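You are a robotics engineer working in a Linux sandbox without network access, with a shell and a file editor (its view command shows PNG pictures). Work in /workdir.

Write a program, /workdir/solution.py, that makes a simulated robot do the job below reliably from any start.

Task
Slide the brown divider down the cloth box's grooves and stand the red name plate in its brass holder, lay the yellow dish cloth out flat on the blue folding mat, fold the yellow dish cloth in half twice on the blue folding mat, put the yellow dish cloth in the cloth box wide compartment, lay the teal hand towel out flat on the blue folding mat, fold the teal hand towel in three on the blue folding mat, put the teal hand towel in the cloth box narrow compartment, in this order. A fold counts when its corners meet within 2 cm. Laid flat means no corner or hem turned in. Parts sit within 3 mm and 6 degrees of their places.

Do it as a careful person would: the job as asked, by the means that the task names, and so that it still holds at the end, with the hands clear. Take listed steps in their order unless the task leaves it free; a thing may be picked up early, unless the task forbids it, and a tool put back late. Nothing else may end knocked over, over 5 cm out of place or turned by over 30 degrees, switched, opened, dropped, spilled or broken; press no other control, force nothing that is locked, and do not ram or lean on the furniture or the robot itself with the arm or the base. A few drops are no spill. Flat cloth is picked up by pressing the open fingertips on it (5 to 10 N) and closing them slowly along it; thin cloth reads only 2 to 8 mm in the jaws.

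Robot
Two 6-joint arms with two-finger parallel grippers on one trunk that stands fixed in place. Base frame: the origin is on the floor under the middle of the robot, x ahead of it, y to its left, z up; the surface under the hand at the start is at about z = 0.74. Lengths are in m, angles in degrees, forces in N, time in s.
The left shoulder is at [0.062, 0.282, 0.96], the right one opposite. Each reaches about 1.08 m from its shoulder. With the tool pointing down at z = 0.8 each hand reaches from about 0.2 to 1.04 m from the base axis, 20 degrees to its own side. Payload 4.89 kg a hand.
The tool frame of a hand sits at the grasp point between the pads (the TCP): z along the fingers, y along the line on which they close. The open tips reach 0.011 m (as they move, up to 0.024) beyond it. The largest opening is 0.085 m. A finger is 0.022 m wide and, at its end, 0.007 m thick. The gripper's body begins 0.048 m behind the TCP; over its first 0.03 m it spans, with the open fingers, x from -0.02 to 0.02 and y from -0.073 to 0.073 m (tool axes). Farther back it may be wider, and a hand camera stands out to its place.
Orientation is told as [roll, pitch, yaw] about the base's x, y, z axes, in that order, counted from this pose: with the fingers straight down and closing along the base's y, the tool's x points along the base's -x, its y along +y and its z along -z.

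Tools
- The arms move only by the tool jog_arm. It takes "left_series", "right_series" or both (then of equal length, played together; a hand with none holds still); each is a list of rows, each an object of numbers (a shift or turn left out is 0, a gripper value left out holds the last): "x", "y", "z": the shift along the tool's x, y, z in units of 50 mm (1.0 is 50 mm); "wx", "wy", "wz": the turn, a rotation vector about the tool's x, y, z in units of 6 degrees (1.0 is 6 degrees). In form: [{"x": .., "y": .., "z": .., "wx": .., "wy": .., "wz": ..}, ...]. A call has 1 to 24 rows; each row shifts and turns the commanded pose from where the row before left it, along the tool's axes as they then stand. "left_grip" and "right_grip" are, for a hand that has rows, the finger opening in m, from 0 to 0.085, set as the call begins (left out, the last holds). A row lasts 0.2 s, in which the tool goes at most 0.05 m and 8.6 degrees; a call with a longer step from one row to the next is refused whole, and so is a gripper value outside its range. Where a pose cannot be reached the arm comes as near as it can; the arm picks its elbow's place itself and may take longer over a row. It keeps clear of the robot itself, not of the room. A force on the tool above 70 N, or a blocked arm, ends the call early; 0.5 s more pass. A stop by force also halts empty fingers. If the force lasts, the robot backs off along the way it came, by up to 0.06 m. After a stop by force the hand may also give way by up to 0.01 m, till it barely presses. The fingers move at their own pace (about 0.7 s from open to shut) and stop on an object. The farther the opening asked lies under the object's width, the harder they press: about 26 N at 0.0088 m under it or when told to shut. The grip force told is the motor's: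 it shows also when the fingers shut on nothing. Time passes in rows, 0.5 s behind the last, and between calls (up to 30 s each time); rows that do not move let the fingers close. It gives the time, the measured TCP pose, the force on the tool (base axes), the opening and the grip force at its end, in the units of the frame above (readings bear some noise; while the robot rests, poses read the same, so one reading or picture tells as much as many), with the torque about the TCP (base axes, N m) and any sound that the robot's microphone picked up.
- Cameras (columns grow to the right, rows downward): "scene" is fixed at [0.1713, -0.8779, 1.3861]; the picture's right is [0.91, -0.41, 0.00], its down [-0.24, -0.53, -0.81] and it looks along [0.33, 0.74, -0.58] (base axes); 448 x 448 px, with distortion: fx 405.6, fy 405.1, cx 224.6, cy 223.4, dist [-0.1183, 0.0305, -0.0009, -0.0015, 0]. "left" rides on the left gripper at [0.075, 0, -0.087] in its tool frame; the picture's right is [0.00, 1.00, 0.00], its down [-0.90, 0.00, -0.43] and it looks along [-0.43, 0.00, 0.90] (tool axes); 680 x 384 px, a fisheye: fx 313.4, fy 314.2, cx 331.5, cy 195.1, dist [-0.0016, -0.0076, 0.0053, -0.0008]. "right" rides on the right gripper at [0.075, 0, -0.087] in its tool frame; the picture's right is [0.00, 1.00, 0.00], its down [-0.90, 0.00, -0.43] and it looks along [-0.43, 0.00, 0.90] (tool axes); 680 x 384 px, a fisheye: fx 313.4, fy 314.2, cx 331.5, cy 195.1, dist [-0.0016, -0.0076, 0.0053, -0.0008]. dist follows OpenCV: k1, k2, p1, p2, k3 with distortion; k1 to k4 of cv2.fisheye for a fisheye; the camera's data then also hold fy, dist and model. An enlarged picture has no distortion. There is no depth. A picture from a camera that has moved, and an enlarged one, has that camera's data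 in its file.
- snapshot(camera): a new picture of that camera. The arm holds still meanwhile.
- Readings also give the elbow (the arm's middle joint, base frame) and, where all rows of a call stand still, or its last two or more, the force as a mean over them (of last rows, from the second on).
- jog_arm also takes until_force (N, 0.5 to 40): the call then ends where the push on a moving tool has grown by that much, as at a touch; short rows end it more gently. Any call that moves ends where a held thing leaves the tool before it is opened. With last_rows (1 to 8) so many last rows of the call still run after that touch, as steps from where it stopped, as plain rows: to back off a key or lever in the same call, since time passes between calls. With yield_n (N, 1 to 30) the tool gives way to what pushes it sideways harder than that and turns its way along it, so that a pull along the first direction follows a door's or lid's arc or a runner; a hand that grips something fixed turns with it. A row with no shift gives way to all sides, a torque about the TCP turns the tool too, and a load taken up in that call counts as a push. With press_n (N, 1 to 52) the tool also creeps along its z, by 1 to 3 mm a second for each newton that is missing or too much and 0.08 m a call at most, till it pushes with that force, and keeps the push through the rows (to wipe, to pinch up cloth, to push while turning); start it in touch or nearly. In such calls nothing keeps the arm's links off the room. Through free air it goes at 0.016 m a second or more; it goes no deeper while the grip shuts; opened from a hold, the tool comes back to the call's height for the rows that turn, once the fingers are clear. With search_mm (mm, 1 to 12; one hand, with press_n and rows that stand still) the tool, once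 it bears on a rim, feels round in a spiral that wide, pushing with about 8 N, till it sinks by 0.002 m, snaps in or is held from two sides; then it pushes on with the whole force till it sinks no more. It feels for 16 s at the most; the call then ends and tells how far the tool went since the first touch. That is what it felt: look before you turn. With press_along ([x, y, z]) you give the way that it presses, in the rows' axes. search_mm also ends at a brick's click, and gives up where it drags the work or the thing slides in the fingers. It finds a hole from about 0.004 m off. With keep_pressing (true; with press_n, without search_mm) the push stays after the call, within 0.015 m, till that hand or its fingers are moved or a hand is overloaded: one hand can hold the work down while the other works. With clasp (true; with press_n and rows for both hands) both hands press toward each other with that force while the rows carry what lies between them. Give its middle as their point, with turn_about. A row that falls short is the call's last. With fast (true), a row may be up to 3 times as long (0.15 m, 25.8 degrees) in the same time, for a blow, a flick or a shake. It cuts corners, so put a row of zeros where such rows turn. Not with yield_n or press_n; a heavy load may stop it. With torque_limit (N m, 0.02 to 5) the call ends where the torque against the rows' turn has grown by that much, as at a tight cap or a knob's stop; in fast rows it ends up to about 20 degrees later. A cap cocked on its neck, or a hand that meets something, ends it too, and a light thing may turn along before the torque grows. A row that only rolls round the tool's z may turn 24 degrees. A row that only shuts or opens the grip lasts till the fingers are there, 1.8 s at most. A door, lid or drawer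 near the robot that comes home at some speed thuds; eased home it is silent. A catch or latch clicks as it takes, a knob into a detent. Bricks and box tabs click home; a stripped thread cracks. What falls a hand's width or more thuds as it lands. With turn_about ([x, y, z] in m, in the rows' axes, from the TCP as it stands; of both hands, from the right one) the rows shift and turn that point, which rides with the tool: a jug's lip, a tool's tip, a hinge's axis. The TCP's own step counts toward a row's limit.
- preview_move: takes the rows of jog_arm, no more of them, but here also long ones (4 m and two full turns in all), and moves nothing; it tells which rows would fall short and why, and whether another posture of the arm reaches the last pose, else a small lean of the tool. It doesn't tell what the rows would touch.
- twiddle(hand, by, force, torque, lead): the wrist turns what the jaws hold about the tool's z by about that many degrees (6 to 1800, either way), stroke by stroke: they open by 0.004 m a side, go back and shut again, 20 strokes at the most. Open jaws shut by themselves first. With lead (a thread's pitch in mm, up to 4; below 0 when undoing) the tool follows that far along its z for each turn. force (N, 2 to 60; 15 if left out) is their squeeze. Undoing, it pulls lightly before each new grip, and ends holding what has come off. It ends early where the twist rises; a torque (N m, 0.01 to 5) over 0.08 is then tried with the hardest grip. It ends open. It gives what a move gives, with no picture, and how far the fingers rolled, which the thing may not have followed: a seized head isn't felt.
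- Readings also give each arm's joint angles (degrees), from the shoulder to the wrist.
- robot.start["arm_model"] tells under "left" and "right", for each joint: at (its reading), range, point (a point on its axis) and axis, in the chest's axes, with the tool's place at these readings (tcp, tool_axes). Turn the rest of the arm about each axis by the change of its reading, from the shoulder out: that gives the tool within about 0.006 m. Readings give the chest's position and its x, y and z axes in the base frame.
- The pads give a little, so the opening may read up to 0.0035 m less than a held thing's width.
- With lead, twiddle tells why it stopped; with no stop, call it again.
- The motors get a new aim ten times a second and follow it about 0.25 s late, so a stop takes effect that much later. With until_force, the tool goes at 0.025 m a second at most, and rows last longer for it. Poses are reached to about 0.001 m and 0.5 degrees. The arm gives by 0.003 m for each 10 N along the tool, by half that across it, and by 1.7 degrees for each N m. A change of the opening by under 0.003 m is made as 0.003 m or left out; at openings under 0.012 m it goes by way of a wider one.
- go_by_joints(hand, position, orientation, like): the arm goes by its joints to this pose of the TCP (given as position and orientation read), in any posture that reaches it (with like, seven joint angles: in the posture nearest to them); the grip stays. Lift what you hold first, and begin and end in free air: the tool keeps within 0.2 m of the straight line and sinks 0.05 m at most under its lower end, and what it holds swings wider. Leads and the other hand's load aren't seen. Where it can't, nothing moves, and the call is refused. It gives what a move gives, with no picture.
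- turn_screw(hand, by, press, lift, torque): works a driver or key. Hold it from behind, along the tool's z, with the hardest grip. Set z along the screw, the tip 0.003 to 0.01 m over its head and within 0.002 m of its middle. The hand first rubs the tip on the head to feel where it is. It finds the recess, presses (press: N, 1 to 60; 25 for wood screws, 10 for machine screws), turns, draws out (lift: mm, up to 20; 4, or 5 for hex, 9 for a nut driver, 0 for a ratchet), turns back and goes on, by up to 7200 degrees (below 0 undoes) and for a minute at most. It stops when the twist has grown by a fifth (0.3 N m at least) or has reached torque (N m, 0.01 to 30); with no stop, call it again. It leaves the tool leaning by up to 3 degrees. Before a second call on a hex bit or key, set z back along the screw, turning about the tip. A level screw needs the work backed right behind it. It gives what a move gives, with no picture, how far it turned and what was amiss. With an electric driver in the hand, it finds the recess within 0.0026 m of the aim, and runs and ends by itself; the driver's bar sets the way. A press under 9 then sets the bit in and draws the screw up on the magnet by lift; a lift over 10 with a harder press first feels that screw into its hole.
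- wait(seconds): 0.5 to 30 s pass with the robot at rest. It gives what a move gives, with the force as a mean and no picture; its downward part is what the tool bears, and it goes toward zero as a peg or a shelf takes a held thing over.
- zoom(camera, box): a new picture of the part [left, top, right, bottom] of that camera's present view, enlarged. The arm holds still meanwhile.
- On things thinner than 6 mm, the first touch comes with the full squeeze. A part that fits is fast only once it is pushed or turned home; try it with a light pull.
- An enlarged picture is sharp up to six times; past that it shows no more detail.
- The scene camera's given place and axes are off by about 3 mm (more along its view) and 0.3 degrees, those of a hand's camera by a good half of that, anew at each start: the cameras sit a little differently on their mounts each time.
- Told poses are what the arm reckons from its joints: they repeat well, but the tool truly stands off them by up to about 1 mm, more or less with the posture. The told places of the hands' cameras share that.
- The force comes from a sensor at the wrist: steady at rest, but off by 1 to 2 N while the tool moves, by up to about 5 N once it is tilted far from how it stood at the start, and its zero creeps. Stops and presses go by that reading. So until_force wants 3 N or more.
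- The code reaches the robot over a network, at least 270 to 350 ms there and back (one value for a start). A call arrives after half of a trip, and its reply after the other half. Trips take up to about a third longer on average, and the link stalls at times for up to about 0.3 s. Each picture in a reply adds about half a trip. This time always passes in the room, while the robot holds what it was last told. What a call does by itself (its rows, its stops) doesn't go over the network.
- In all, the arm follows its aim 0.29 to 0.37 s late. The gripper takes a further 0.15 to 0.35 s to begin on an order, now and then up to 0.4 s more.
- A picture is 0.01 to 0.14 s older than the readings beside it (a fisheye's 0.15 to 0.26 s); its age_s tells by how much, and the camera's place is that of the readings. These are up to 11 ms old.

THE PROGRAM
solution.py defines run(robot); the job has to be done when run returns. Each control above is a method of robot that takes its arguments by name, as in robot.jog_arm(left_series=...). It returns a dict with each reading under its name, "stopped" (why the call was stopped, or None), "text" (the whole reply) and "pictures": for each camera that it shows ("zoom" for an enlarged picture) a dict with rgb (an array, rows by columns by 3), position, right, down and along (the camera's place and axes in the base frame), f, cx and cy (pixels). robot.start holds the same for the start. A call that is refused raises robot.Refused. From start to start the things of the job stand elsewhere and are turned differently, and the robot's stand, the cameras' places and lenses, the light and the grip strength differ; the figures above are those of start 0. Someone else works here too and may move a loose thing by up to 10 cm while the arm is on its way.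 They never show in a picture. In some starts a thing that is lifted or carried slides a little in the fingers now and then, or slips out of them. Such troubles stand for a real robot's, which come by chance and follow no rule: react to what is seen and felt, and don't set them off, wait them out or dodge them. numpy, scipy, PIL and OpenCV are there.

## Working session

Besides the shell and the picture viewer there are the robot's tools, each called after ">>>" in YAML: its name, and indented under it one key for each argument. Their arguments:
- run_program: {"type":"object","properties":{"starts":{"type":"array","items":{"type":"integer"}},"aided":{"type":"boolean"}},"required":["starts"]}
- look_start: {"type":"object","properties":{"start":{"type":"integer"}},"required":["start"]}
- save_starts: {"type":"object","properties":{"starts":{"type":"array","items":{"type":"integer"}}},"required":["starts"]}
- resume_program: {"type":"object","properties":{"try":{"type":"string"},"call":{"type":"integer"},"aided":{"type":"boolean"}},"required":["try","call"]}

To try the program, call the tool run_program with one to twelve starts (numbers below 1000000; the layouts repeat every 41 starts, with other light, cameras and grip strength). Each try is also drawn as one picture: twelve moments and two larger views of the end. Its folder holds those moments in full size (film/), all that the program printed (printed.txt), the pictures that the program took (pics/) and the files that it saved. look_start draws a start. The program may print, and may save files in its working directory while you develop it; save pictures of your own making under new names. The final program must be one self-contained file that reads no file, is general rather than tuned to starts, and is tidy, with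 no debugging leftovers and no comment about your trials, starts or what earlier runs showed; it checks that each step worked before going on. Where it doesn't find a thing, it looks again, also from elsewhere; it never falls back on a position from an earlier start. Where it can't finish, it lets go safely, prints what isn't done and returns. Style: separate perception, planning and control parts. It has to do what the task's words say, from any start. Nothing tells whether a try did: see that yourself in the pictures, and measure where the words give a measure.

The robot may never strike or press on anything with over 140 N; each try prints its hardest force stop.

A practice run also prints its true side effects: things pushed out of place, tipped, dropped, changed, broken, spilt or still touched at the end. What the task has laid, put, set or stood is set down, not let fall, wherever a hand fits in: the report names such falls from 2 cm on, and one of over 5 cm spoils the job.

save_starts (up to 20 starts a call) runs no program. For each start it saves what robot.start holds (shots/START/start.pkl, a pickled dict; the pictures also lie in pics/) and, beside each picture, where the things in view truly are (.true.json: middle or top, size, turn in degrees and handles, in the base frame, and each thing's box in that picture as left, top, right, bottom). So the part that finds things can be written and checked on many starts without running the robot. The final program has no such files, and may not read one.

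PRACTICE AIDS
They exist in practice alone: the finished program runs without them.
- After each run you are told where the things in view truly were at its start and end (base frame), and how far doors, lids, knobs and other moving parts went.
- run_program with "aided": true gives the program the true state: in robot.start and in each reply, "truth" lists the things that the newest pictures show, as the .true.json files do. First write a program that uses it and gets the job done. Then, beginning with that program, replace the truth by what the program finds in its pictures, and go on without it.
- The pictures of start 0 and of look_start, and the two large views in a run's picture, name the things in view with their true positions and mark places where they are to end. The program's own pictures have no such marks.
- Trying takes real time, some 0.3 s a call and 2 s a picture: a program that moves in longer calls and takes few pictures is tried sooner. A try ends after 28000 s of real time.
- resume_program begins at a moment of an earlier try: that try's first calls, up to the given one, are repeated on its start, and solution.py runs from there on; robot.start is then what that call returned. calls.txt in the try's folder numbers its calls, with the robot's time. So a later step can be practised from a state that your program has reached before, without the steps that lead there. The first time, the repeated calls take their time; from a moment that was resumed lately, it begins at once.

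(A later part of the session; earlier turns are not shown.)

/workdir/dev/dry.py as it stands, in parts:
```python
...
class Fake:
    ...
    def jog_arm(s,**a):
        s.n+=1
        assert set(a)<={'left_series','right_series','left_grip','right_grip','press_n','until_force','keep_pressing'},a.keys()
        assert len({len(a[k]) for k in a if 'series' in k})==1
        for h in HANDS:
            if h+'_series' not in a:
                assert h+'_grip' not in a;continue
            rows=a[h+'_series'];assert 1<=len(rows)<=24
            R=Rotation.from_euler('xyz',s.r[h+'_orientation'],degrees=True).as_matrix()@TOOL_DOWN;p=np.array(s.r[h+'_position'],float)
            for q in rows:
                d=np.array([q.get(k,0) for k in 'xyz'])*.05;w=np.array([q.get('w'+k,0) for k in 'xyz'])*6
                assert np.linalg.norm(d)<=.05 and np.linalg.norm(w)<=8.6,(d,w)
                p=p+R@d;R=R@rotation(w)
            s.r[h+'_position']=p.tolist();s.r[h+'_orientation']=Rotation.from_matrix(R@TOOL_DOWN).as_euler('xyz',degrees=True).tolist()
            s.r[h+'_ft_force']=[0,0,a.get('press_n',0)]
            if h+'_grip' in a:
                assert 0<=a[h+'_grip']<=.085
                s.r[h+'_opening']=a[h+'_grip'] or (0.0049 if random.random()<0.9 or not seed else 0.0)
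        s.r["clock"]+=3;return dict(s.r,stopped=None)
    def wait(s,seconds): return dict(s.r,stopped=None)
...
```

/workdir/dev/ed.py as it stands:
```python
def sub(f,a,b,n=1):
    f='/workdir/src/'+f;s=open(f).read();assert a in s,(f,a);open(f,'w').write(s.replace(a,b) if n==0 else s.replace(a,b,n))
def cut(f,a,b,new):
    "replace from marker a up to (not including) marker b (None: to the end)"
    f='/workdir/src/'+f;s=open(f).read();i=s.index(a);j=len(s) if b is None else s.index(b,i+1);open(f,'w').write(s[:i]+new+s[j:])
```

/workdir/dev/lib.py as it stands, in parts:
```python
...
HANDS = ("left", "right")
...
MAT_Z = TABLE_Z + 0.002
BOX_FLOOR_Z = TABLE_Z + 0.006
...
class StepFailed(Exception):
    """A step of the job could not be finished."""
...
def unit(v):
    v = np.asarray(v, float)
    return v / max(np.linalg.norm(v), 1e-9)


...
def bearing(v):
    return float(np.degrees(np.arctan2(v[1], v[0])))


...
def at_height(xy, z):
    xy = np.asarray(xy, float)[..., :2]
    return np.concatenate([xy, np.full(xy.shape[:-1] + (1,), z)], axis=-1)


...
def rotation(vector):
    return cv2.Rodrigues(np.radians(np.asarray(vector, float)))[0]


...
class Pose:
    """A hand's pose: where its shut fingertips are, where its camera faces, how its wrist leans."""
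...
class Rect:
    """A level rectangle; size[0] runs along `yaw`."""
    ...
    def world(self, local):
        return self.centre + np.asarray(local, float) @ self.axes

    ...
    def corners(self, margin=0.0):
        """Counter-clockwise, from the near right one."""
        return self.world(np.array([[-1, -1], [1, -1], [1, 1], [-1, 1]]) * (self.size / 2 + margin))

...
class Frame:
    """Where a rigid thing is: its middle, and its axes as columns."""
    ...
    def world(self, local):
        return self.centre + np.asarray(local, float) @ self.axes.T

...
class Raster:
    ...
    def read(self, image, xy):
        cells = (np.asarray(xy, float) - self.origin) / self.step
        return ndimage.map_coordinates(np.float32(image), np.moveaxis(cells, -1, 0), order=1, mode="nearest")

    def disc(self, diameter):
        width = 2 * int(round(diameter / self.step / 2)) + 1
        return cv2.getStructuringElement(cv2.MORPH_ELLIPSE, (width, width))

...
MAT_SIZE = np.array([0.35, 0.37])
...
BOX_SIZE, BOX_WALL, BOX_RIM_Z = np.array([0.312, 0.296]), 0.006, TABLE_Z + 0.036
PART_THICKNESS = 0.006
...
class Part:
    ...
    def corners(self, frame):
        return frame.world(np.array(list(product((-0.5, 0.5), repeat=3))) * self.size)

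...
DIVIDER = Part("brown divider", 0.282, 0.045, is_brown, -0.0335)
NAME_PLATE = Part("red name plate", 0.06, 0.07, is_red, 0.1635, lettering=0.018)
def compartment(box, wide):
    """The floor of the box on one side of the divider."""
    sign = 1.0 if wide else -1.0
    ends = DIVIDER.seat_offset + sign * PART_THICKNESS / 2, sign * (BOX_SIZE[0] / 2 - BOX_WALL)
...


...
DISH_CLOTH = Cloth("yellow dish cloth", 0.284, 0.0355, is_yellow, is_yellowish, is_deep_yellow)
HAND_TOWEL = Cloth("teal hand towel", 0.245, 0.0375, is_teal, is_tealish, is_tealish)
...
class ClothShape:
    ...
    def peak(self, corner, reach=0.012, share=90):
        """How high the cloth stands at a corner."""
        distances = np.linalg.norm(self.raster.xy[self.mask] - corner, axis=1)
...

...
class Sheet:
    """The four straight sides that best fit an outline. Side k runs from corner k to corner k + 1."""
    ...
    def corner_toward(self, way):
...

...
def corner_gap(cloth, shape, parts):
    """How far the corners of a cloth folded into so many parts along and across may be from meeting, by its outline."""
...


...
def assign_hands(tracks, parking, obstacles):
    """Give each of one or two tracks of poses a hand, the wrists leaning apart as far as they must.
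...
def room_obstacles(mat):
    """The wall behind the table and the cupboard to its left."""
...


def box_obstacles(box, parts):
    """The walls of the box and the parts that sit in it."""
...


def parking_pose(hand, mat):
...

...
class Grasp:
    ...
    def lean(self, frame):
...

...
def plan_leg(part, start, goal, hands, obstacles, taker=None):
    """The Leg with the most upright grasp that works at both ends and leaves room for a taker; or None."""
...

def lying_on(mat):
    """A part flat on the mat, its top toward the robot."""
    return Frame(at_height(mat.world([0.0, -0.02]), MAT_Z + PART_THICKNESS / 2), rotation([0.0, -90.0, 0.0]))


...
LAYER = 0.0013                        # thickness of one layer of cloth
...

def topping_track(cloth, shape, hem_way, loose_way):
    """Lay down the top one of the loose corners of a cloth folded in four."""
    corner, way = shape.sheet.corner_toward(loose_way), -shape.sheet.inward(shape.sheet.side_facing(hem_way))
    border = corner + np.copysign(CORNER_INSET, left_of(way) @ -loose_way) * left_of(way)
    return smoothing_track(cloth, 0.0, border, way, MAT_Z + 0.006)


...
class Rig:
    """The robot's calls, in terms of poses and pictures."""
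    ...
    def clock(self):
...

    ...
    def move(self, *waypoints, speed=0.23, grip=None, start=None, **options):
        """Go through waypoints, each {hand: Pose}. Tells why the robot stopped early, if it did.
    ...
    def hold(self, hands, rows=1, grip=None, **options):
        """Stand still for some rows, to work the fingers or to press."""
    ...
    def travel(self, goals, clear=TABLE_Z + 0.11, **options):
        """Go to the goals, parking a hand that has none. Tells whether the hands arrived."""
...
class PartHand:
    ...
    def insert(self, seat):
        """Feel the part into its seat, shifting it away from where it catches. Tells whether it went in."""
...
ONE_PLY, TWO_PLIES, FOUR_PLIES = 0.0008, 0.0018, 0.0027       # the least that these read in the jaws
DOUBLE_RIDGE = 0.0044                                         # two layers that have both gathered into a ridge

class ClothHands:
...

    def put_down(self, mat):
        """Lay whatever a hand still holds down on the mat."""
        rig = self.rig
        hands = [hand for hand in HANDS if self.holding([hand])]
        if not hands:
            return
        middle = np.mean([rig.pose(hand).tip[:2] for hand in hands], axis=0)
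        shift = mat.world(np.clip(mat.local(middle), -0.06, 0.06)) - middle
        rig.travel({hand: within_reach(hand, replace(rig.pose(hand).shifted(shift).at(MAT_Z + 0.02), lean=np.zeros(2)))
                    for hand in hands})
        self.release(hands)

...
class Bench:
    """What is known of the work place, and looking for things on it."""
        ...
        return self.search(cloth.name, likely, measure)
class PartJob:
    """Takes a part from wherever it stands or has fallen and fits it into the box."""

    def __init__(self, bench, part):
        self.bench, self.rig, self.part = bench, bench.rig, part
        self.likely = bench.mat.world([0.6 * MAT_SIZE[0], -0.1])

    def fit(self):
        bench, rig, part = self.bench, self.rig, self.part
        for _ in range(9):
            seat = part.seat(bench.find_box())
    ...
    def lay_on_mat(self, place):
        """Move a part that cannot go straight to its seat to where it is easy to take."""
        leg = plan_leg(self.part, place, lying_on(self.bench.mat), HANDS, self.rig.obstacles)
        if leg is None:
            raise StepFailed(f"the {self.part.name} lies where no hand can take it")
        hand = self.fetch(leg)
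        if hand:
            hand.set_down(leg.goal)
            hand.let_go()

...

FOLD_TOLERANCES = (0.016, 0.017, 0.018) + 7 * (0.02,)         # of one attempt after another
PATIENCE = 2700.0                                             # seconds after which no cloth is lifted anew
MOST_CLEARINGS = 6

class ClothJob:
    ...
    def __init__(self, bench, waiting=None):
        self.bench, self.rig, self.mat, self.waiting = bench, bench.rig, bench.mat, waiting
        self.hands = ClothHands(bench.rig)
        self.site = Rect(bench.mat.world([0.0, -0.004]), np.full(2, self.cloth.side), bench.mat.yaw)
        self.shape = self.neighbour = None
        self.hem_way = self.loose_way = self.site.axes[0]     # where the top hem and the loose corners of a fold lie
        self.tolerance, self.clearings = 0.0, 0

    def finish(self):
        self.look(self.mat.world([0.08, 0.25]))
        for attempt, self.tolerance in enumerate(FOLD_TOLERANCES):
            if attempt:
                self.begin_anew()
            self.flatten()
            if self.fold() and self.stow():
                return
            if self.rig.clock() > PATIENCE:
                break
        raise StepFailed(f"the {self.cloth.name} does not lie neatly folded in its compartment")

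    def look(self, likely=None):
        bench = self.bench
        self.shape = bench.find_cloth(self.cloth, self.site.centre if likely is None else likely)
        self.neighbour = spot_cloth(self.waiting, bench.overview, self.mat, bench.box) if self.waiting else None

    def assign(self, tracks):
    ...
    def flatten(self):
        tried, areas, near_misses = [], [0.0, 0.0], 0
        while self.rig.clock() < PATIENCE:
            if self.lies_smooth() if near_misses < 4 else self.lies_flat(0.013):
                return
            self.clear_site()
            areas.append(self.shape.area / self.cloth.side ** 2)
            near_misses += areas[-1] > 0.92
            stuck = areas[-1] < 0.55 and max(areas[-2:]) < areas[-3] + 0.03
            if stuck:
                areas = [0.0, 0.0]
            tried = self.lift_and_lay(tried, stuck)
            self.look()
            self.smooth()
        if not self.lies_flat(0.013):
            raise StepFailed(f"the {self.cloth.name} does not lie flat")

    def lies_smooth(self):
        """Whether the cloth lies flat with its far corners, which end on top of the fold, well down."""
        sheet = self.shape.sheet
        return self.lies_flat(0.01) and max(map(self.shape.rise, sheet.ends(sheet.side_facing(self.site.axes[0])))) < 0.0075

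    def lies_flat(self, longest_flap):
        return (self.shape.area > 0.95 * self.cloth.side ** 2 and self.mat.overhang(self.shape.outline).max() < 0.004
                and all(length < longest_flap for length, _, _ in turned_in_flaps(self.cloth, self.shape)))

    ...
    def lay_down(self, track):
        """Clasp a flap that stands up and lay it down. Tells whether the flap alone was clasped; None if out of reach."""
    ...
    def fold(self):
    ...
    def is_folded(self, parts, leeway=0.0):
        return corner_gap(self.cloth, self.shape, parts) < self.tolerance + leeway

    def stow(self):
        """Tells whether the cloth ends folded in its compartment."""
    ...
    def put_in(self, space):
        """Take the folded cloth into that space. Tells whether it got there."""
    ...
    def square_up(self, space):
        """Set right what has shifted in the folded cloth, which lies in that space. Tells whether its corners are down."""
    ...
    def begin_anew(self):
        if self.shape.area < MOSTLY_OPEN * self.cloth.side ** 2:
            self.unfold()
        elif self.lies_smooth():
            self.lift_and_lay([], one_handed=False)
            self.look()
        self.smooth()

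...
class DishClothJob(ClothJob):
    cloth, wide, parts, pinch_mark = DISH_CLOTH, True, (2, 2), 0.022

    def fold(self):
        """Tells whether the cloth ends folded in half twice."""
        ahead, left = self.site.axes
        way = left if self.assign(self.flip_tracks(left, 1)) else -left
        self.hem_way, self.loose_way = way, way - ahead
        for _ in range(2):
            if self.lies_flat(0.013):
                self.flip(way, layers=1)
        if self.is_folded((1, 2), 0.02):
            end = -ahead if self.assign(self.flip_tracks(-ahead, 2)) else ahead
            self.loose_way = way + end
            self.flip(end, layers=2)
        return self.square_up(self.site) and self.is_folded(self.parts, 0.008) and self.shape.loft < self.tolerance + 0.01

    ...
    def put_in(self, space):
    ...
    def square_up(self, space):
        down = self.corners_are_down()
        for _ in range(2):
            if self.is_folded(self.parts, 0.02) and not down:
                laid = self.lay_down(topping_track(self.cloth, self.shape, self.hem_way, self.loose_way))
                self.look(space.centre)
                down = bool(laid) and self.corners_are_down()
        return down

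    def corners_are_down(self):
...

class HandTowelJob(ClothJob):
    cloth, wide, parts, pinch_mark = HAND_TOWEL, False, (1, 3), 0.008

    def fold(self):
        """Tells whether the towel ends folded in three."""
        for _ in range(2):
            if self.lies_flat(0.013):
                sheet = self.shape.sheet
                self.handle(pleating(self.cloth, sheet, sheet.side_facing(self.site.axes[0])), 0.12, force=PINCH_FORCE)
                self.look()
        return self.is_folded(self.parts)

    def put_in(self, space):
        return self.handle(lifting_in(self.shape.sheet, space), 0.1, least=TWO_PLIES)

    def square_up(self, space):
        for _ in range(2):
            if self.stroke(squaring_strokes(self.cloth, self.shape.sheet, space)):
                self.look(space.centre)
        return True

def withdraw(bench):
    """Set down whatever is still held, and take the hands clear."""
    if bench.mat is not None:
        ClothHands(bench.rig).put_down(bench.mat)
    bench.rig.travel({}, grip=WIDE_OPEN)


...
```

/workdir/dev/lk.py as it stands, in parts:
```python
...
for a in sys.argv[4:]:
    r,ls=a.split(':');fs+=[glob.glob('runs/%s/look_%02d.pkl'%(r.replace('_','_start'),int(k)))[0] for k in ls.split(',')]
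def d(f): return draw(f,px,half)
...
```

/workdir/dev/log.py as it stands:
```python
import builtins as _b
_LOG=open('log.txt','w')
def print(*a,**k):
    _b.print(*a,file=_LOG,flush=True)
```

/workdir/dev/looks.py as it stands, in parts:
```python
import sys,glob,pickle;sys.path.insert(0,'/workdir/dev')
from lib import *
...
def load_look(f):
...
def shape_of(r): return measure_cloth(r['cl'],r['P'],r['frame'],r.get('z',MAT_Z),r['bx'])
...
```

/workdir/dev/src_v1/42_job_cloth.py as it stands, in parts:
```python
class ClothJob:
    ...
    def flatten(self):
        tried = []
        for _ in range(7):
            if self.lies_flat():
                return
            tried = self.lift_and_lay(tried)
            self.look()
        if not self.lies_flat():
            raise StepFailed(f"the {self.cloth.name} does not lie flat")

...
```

View /tmp/m.png

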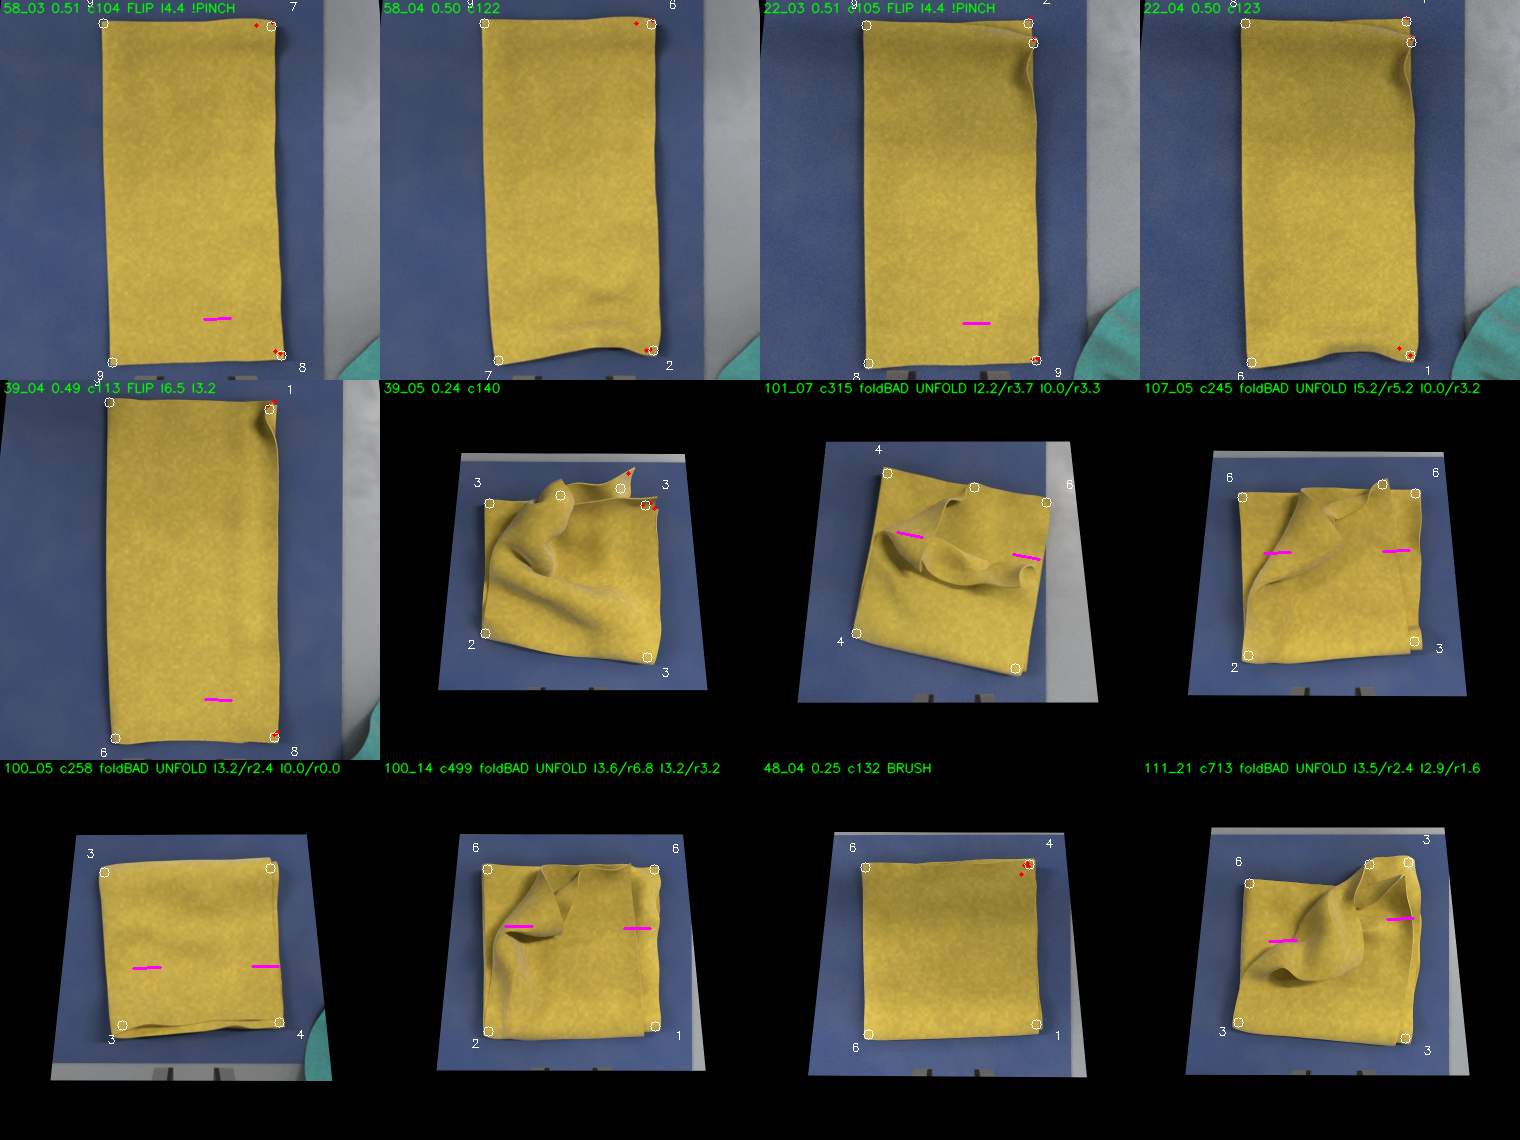

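```bash
cd /workdir; cat > /tmp/e.py <<'EOF'
import sys;sys.path.insert(0,'/workdir/dev')
from ed import *
J='42_job_cloth.py'
cut(J,'FOLD_TOLERANCES =','MOST_CLEARINGS','''FOLD_TOLERANCE, FLAT_TOLERANCE = 0.02, 0.013
HIGHEST_CORNER, HIGHEST_PACKET = 0.0235, 0.026     # of a cloth folded in four, over what it lies on
PATIENCE = 1100.0                                  # seconds after which no cloth is lifted anew
''')
sub(J,'self.tolerance, self.clearings = 0.0, 0','self.clearings = 0')
cut(J,'        for attempt, self.tolerance','    def look(','''        self.flatten()
        while not (self.fold() and self.stow()):
            if self.rig.clock() > PATIENCE:
                raise StepFailed(f"the {self.cloth.name} does not lie neatly folded in its compartment")
            self.begin_anew()
            self.flatten()

''')
sub(J,'if self.lies_smooth() if near_misses < 4 else self.lies_flat(0.013):','if self.lies_flat(min(0.011 + 0.001 * near_misses, FLAT_TOLERANCE)):')
cut(J,'    def lies_smooth','    def lies_flat','')
sub(J,'def lies_flat(self, longest_flap):','def lies_flat(self, longest_flap=FLAT_TOLERANCE):')
sub(J,'lies_flat(0.013)','lies_flat()',0)
sub(J,'elif self.lies_smooth():','elif self.lies_flat():')
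sub(J,'< self.tolerance + leeway','< FOLD_TOLERANCE + leeway')
sub(J,'self.is_folded(self.parts, 0.008) and self.shape.loft < self.tolerance + 0.01','self.is_folded(self.parts, 0.006) and self.shape.loft < HIGHEST_PACKET')
sub(J,'DISH_CLOTH, True, (2, 2), 0.022','DISH_CLOTH, True, (2, 2), 0.018')
cut(J,'        down = self.corners_are_down()','class HandTowelJob','''        if self.is_folded(self.parts, 0.02) and self.corner_height() > 0.7 * HIGHEST_CORNER:
            self.pat(space)
        if self.is_folded(self.parts, 0.02) and self.corner_height() > HIGHEST_CORNER:
            if not self.lay_down(topping_track(self.cloth, self.shape, self.hem_way, self.loose_way)):
                self.look(space.centre)
                return False
            self.pat(space)
        return self.corner_height() <= HIGHEST_CORNER

    def pat(self, space):
        path = self.assign([patting_track(self.shape, self.loose_way)])
        if path:
            self.hands.pat(path)
        self.look(space.centre)

    def corner_height(self):
        return self.shape.peak(self.shape.sheet.corner_toward(self.loose_way))


''')
sub('26_plan_cloth.py','def topping_track','''def patting_track(shape, loose_way):
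    """Tip the loose corners of a cloth folded in four outward, and press them together."""
    corner = shape.sheet.corner_toward(loose_way)
    way = unit(corner - shape.sheet.centre)
    places = ((0.045, 0.03), (0.035, 0.019), (0.017, 0.013), (0.017, 3 * LAYER), (0.017, 0.035))
    return [Pose(at_height(corner - inset * way, shape.z + height), bearing(way)) for inset, height in places]


def topping_track''')
sub('26_plan_cloth.py','border, way, MAT_Z + 0.006)','border, way, shape.z + 0.006)')
sub('32_cloth_hands.py','    def put_down','''    def pat(self, path):
        """Bring the shut fingertips down on the cloth, and lift them after a moment."""
        rig, (hovering, *down, off) = self.rig, path
        if rig.travel(hovering, grip=0.0):
            rig.move(*down, speed=0.04)
            rig.hold(off, rows=5)
            rig.move(off, speed=0.04)

    def put_down''')
sub('32_cloth_hands.py','DOUBLE_RIDGE = 0.0044','DOUBLE_RIDGE = 0.0042')
sub('22_plan_parts.py','''def lying_on(mat):
    """A part flat on the mat, its top toward the robot."""
    return Frame(at_height(mat.world([0.0, -0.02]), MAT_Z + PART_THICKNESS / 2), rotation([0.0, -90.0, 0.0]))''','''def lying_on(mat, turn=0.0):
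    """A part flat on the mat, its top toward the robot or turned so far from that."""
    return Frame(at_height(mat.world([0.0, -0.02]), MAT_Z + PART_THICKNESS / 2),
                 rotation([0.0, 0.0, turn]) @ rotation([0.0, -90.0, 0.0]))''')
sub('41_job_parts.py','''        leg = plan_leg(self.part, place, lying_on(self.bench.mat), HANDS, self.rig.obstacles)
''','''        goals = (lying_on(self.bench.mat, turn) for turn in (0.0, 90.0, -90.0))
        leg = next(filter(None, (plan_leg(self.part, place, goal, HANDS, self.rig.obstacles) for goal in goals)), None)
''')
sub('50_run.py','def withdraw','\ndef withdraw')
sub('41_job_parts.py','class PartJob','\n\nclass PartJob')
EOF
python3 /tmp/e.py; cat > dev/build.sh <<'EOF'
#!/bin/bash
cd /workdir
python3 - <<'PY'
import glob
open('dev/lib.py','w').write('\n\n\n'.join(open(f).read().strip('\n') for f in sorted(glob.glob('src/*.py')))+'\n')
PY
if [ $# -eq 0 ]; then cp dev/lib.py solution.py; else cat dev/lib.py dev/log.py "$@" > solution.py; fi
python3 -m py_compile solution.py && echo built; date
EOF
dev/build.sh; cat > /tmp/l.py <<'EOF'
import sys;sys.path.insert(0,'/workdir/dev')
from looks import *
for a in '080_101:7 080_107:5 080_100:14 082_39:5 080_100:5 082_48:4 082_17:7 082_17:8 080_110:9 080_103:9 082_35:6 080_109:13'.split():
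    r,k=a.split(':');s=shape_of(load_look('runs/%s/look_%02d.pkl'%(r.replace('_','_start'),int(k))))
    e=cv2.erode(np.uint8(s.mask),s.raster.disc(0.03))>0
    print(a,'loft %.0f'%(1000*s.loft),'inner',np.round(1000*np.percentile(s.heights[e],[50,90,99])),round(e.sum()/s.mask.sum(),2))
for mx,my in product((.52,.67),(.02,-.13)):
    m=Rect(np.array([mx,my]),MAT_SIZE,0.);b=Rect(m.world([.0075,-.35]),BOX_SIZE,0.);ob=room_obstacles(m)+box_obstacles(b,[DIVIDER,NAME_PLATE]);pk={h:parking_pose(h,m) for h in HANDS}
    for ce,z,lw in ((m.world([-.07,.07]),MAT_Z,[-1,1]),(compartment(b,True).world([.002,-.018]),BOX_FLOOR_Z,[1,1])):
        c=Rect(ce,np.array([.14,.142]),0.).corners();s.sheet=Sheet(np.concatenate([np.linspace(p,q,70) for p,q in zip(c,np.roll(c,-1,0))]));s.z=z
        p=assign_hands([patting_track(s,np.array(lw))],pk,ob);print(mx,my,z,p and [(h,round(q.yaw),q.lean.round()) for h,q in p[3].items()])
EOF
(timeout 100 python3 /tmp/l.py & timeout 100 python3 dev/dry.py 1 | grep -v "^unrun 1[89]" | head -24; wait)
```

```text
built
080_101:7 loft 38 inner [12. 30. 38.] 0.64
080_107:5 loft 30 inner [12. 27. 30.] 0.64
080_100:14 loft 36 inner [ 8. 30. 36.] 0.64
082_39:5 loft 50 inner [21. 38. 49.] 0.63
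080_100:5 loft 35 inner [ 9. 16. 30.] 0.64
082_48:4 loft 15 inner [ 6. 11. 13.] 0.64
082_17:7 loft 24 inner [10. 20. 24.] 0.64
082_17:8 loft 25 inner [12. 21. 25.] 0.64
080_110:9 loft 22 inner [ 8. 12. 16.] 0.64
080_103:9 loft 21 inner [ 8. 12. 16.] 0.64
082_35:6 loft 24 inner [ 9. 15. 18.] 0.64
080_109:13 loft 22 inner [12. 16. 18.] 0.64
0.52 0.02 0.742 [('left', -45, array([0., 0.]))]
0.52 0.02 0.746 [('left', 45, array([-1.,  2.]))]
0.52 -0.13 0.742 [('left', -45, array([0., 0.]))]
0.52 -0.13 0.746 None
0.67 0.02 0.742 [('left', -45, array([0., 0.]))]
0.67 0.02 0.746 None
0.67 -0.13 0.742 [('left', -45, array([0., 0.]))]
0.67 -0.13 0.746 None
072_start22 0 the yellow dish cloth does not lie flat 369
072_start63 0 the yellow dish cloth does not lie flat 379
072_start16 0 done 57
072_start21 0 the teal hand towel does not lie neatly folded in its compartment 396
unrun 2203         self.hands.put_down(self.mat)
unrun 2204         return False
unrun 2234             if self.clearings == MOST_CLEARINGS:
unrun 2235                 raise StepFailed(f"the {self.waiting.name} does not come free of the {self.cloth.name}")
unrun 2236             intruder = self.bench.find_cloth(self.waiting, self.neighbour.mean(axis=0))
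unrun 2237             tracks = clearing_tracks(self.waiting, intruder, self.shape, self.mat.world([0.12, 0.42]))
unrun 2238             path = next(filter(None, (self.assign([track]) for track in tracks)), None)
unrun 2239             if not path:
unrun 2240                 return
unrun 2241             self.hands.drag(path)
unrun 2242             self.clearings += 1
unrun 2243             self.look(self.shape.centre)
unrun 2250                 continue
unrun 2254         raise StepFailed(f"the {self.cloth.name} offers no edge to take it by")
unrun 2270         hands.put_down(self.mat)
unrun 2271         return False
unrun 2297             return None
unrun 2310         raise NotImplementedError
unrun 2330         raise NotImplementedError
unrun 2334         raise NotImplementedError
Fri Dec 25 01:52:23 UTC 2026
```

```bash
cd /workdir; cat > /tmp/e.py <<'EOF'
import sys;sys.path.insert(0,'/workdir/dev')
from ed import *
J='42_job_cloth.py'
cut(J,'HIGHEST_CORNER, H','MOST_CLEARINGS','''HIGHEST_CORNER, HIGHEST_PACKET = 0.0235, 0.0275         # of a cloth folded in four, over what it lies on
PATIENCE = {DISH_CLOTH: 800.0, HAND_TOWEL: 1080.0}      # the time after which a cloth is not lifted anew
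''')
sub(J,'self.rig.clock() > PATIENCE:','self.rig.clock() > PATIENCE[self.cloth]:')
sub(J,'self.rig.clock() < PATIENCE:','self.rig.clock() < PATIENCE[self.cloth]:')
sub('26_plan_cloth.py','shape.z + height), bearing(way)) for','shape.z + height), 0.0) for')
EOF
python3 /tmp/e.py; dev/build.sh; sed -i "s/^for a in .*/for a in ['082_48:4']:/" /tmp/l.py; sed -i 's/"clock"\]+=3/"clock"]+=1/' dev/dry.py; cat >> /tmp/l.py <<'EOF'
exec(open('/workdir/dev/dry.py').read().split('def seq')[0]);seed=0
for a in ('082_start48/look_04','082_start3/look_04','082_start35/look_06'):
    s=shape_of(load_look('runs/%s.pkl'%a));rig=Rig(Fake());b=Bench(rig);b.mat=Rect(s.centre+[.07,-.07],MAT_SIZE,0.);b.box=Rect(b.mat.world([.0075,-.35]),BOX_SIZE,0.)
    rig.parking={h:parking_pose(h,b.mat) for h in HANDS};b.find_cloth=lambda *a:s;b.find_box=lambda:b.box
    J=DishClothJob(b);J.shape=s;print(a,J.fold(),rig.robot.n,J.stow(),rig.robot.n);J.begin_anew()
EOF
timeout 60 python3 /tmp/l.py; grep -n "self.tolerance\|lies_smooth\|FOLD_TOLERANCES\|MOST_LIFTS" solution.py; cmp solution.py dev/lib.py; rm -rf dev/src_v13; cp -r src dev/src_v13
```

```text
built
082_48:4 loft 15 inner [ 6. 11. 13.] 0.64
0.52 0.02 0.742 [('left', 0, array([0., 0.]))]
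0.52 0.02 0.746 [('right', 0, array([0., 0.]))]
0.52 -0.13 0.742 [('left', 0, array([0., 0.]))]
0.52 -0.13 0.746 [('right', 0, array([0., 0.]))]
0.67 0.02 0.742 [('left', 0, array([0., 0.]))]
0.67 0.02 0.746 [('right', 0, array([0., 0.]))]
0.67 -0.13 0.742 [('left', 0, array([0., 0.]))]
0.67 -0.13 0.746 [('right', 0, array([0., 0.]))]
082_start48/look_04 True 0 False 0
082_start3/look_04 False 0 False 0
082_start35/look_06 True 0 False 0
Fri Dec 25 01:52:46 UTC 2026
```

```bash
cd /workdir; cat > /tmp/l2.py <<'EOF'
import sys;sys.path.insert(0,'/workdir/dev')
from looks import *
exec(open('/workdir/dev/dry.py').read().split('def seq')[0]);seed=0
for a in sys.argv[1:]:
    r,k=a.split(':');s=shape_of(load_look('runs/%s/look_%02d.pkl'%(r.replace('_','_start'),int(k))))
    rig=Rig(Fake());b=Bench(rig);b.mat=Rect(s.centre+[.07,-.07],MAT_SIZE,0.);b.box=Rect(b.mat.world([.0075,-.35]),BOX_SIZE,0.)
    rig.parking={h:parking_pose(h,b.mat) for h in HANDS};b.find_cloth=lambda *a:s;b.find_box=lambda:b.box
    J=DishClothJob(b);J.shape=s;J.hem_way,J.loose_way=np.array([-1.,0]),np.array([-1.,1])
    print(a,'gap %.0f'%(1000*corner_gap(DISH_CLOTH,s,(2,2))),np.round(1000*np.percentile(s.heights[s.mask],[85,90,95,99])),J.square_up(J.site),rig.robot.n,J.put_in(compartment(b.box,True)),rig.robot.n)
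EOF
(timeout 100 python3 /tmp/l2.py 082_3:4 082_48:4 082_35:6 082_0:6 082_12:4 082_16:5 082_37:5 082_63:4 082_17:7 082_17:8 080_100:5 & timeout 100 python3 /tmp/l2.py 080_101:7 080_107:5 080_100:14 079_16:5 079_20:7 079_35:4 079_15:7 080_110:9 080_109:13 | sed 's/^/B /'; wait)
```

```text
B 080_101:7 gap 9 [18. 24. 31. 38.] True 0 True 13
B 080_107:5 gap 19 [24. 27. 28. 30.] True 0 True 13
B 080_100:14 gap 17 [21. 25. 32. 36.] True 0 True 13
B 079_16:5 gap 10 [13. 14. 15. 15.] True 0 True 13
B 079_20:7 gap 8 [12. 13. 15. 16.] True 0 True 13
B 079_35:4 gap 8 [12. 13. 14. 15.] True 0 True 13
B 079_15:7 gap 13 [13. 15. 15. 16.] True 0 True 13
B 080_110:9 gap 8 [13. 14. 16. 22.] True 0 True 13
B 080_109:13 gap 12 [16. 18. 18. 22.] False 12 True 26
082_3:4 gap 12 [19. 23. 26. 28.] True 0 True 13
082_48:4 gap 9 [12. 12. 13. 15.] True 4 True 18
082_35:6 gap 9 [15. 15. 18. 24.] False 12 True 26
082_0:6 gap 7 [14. 15. 15. 20.] True 4 True 18
082_12:4 gap 8 [15. 16. 17. 18.] True 4 True 18
082_16:5 gap 8 [15. 15. 17. 18.] True 0 True 13
082_37:5 gap 12 [15. 15. 16. 17.] True 0 True 13
082_63:4 gap 7 [15. 17. 19. 21.] True 0 True 13
082_17:7 gap 15 [18. 21. 23. 24.] True 0 True 13
082_17:8 gap 16 [19. 22. 24. 25.] True 0 True 13
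080_100:5 gap 16 [17. 19. 27. 35.] True 4 True 18
```

```bash
cd /workdir; sed -i 's/0.0235, 0.0275 /0.0235, 0.029  /' src/42_job_cloth.py; dev/build.sh; grep -n "^HIGHEST\|^PATIENCE" solution.py; tail -3 solution.py
```

```text
built
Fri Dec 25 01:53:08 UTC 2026
2160:HIGHEST_CORNER, HIGHEST_PACKET = 0.0235, 0.029          # of a cloth folded in four, over what it lies on
2161:PATIENCE = {DISH_CLOTH: 800.0, HAND_TOWEL: 1080.0}      # the time after which a cloth is not lifted anew
    except (StepFailed, robot.Refused) as trouble:
        ClothHands(bench.rig).release(HANDS)
        print(f"The hands could not be taken clear: {trouble}")
```

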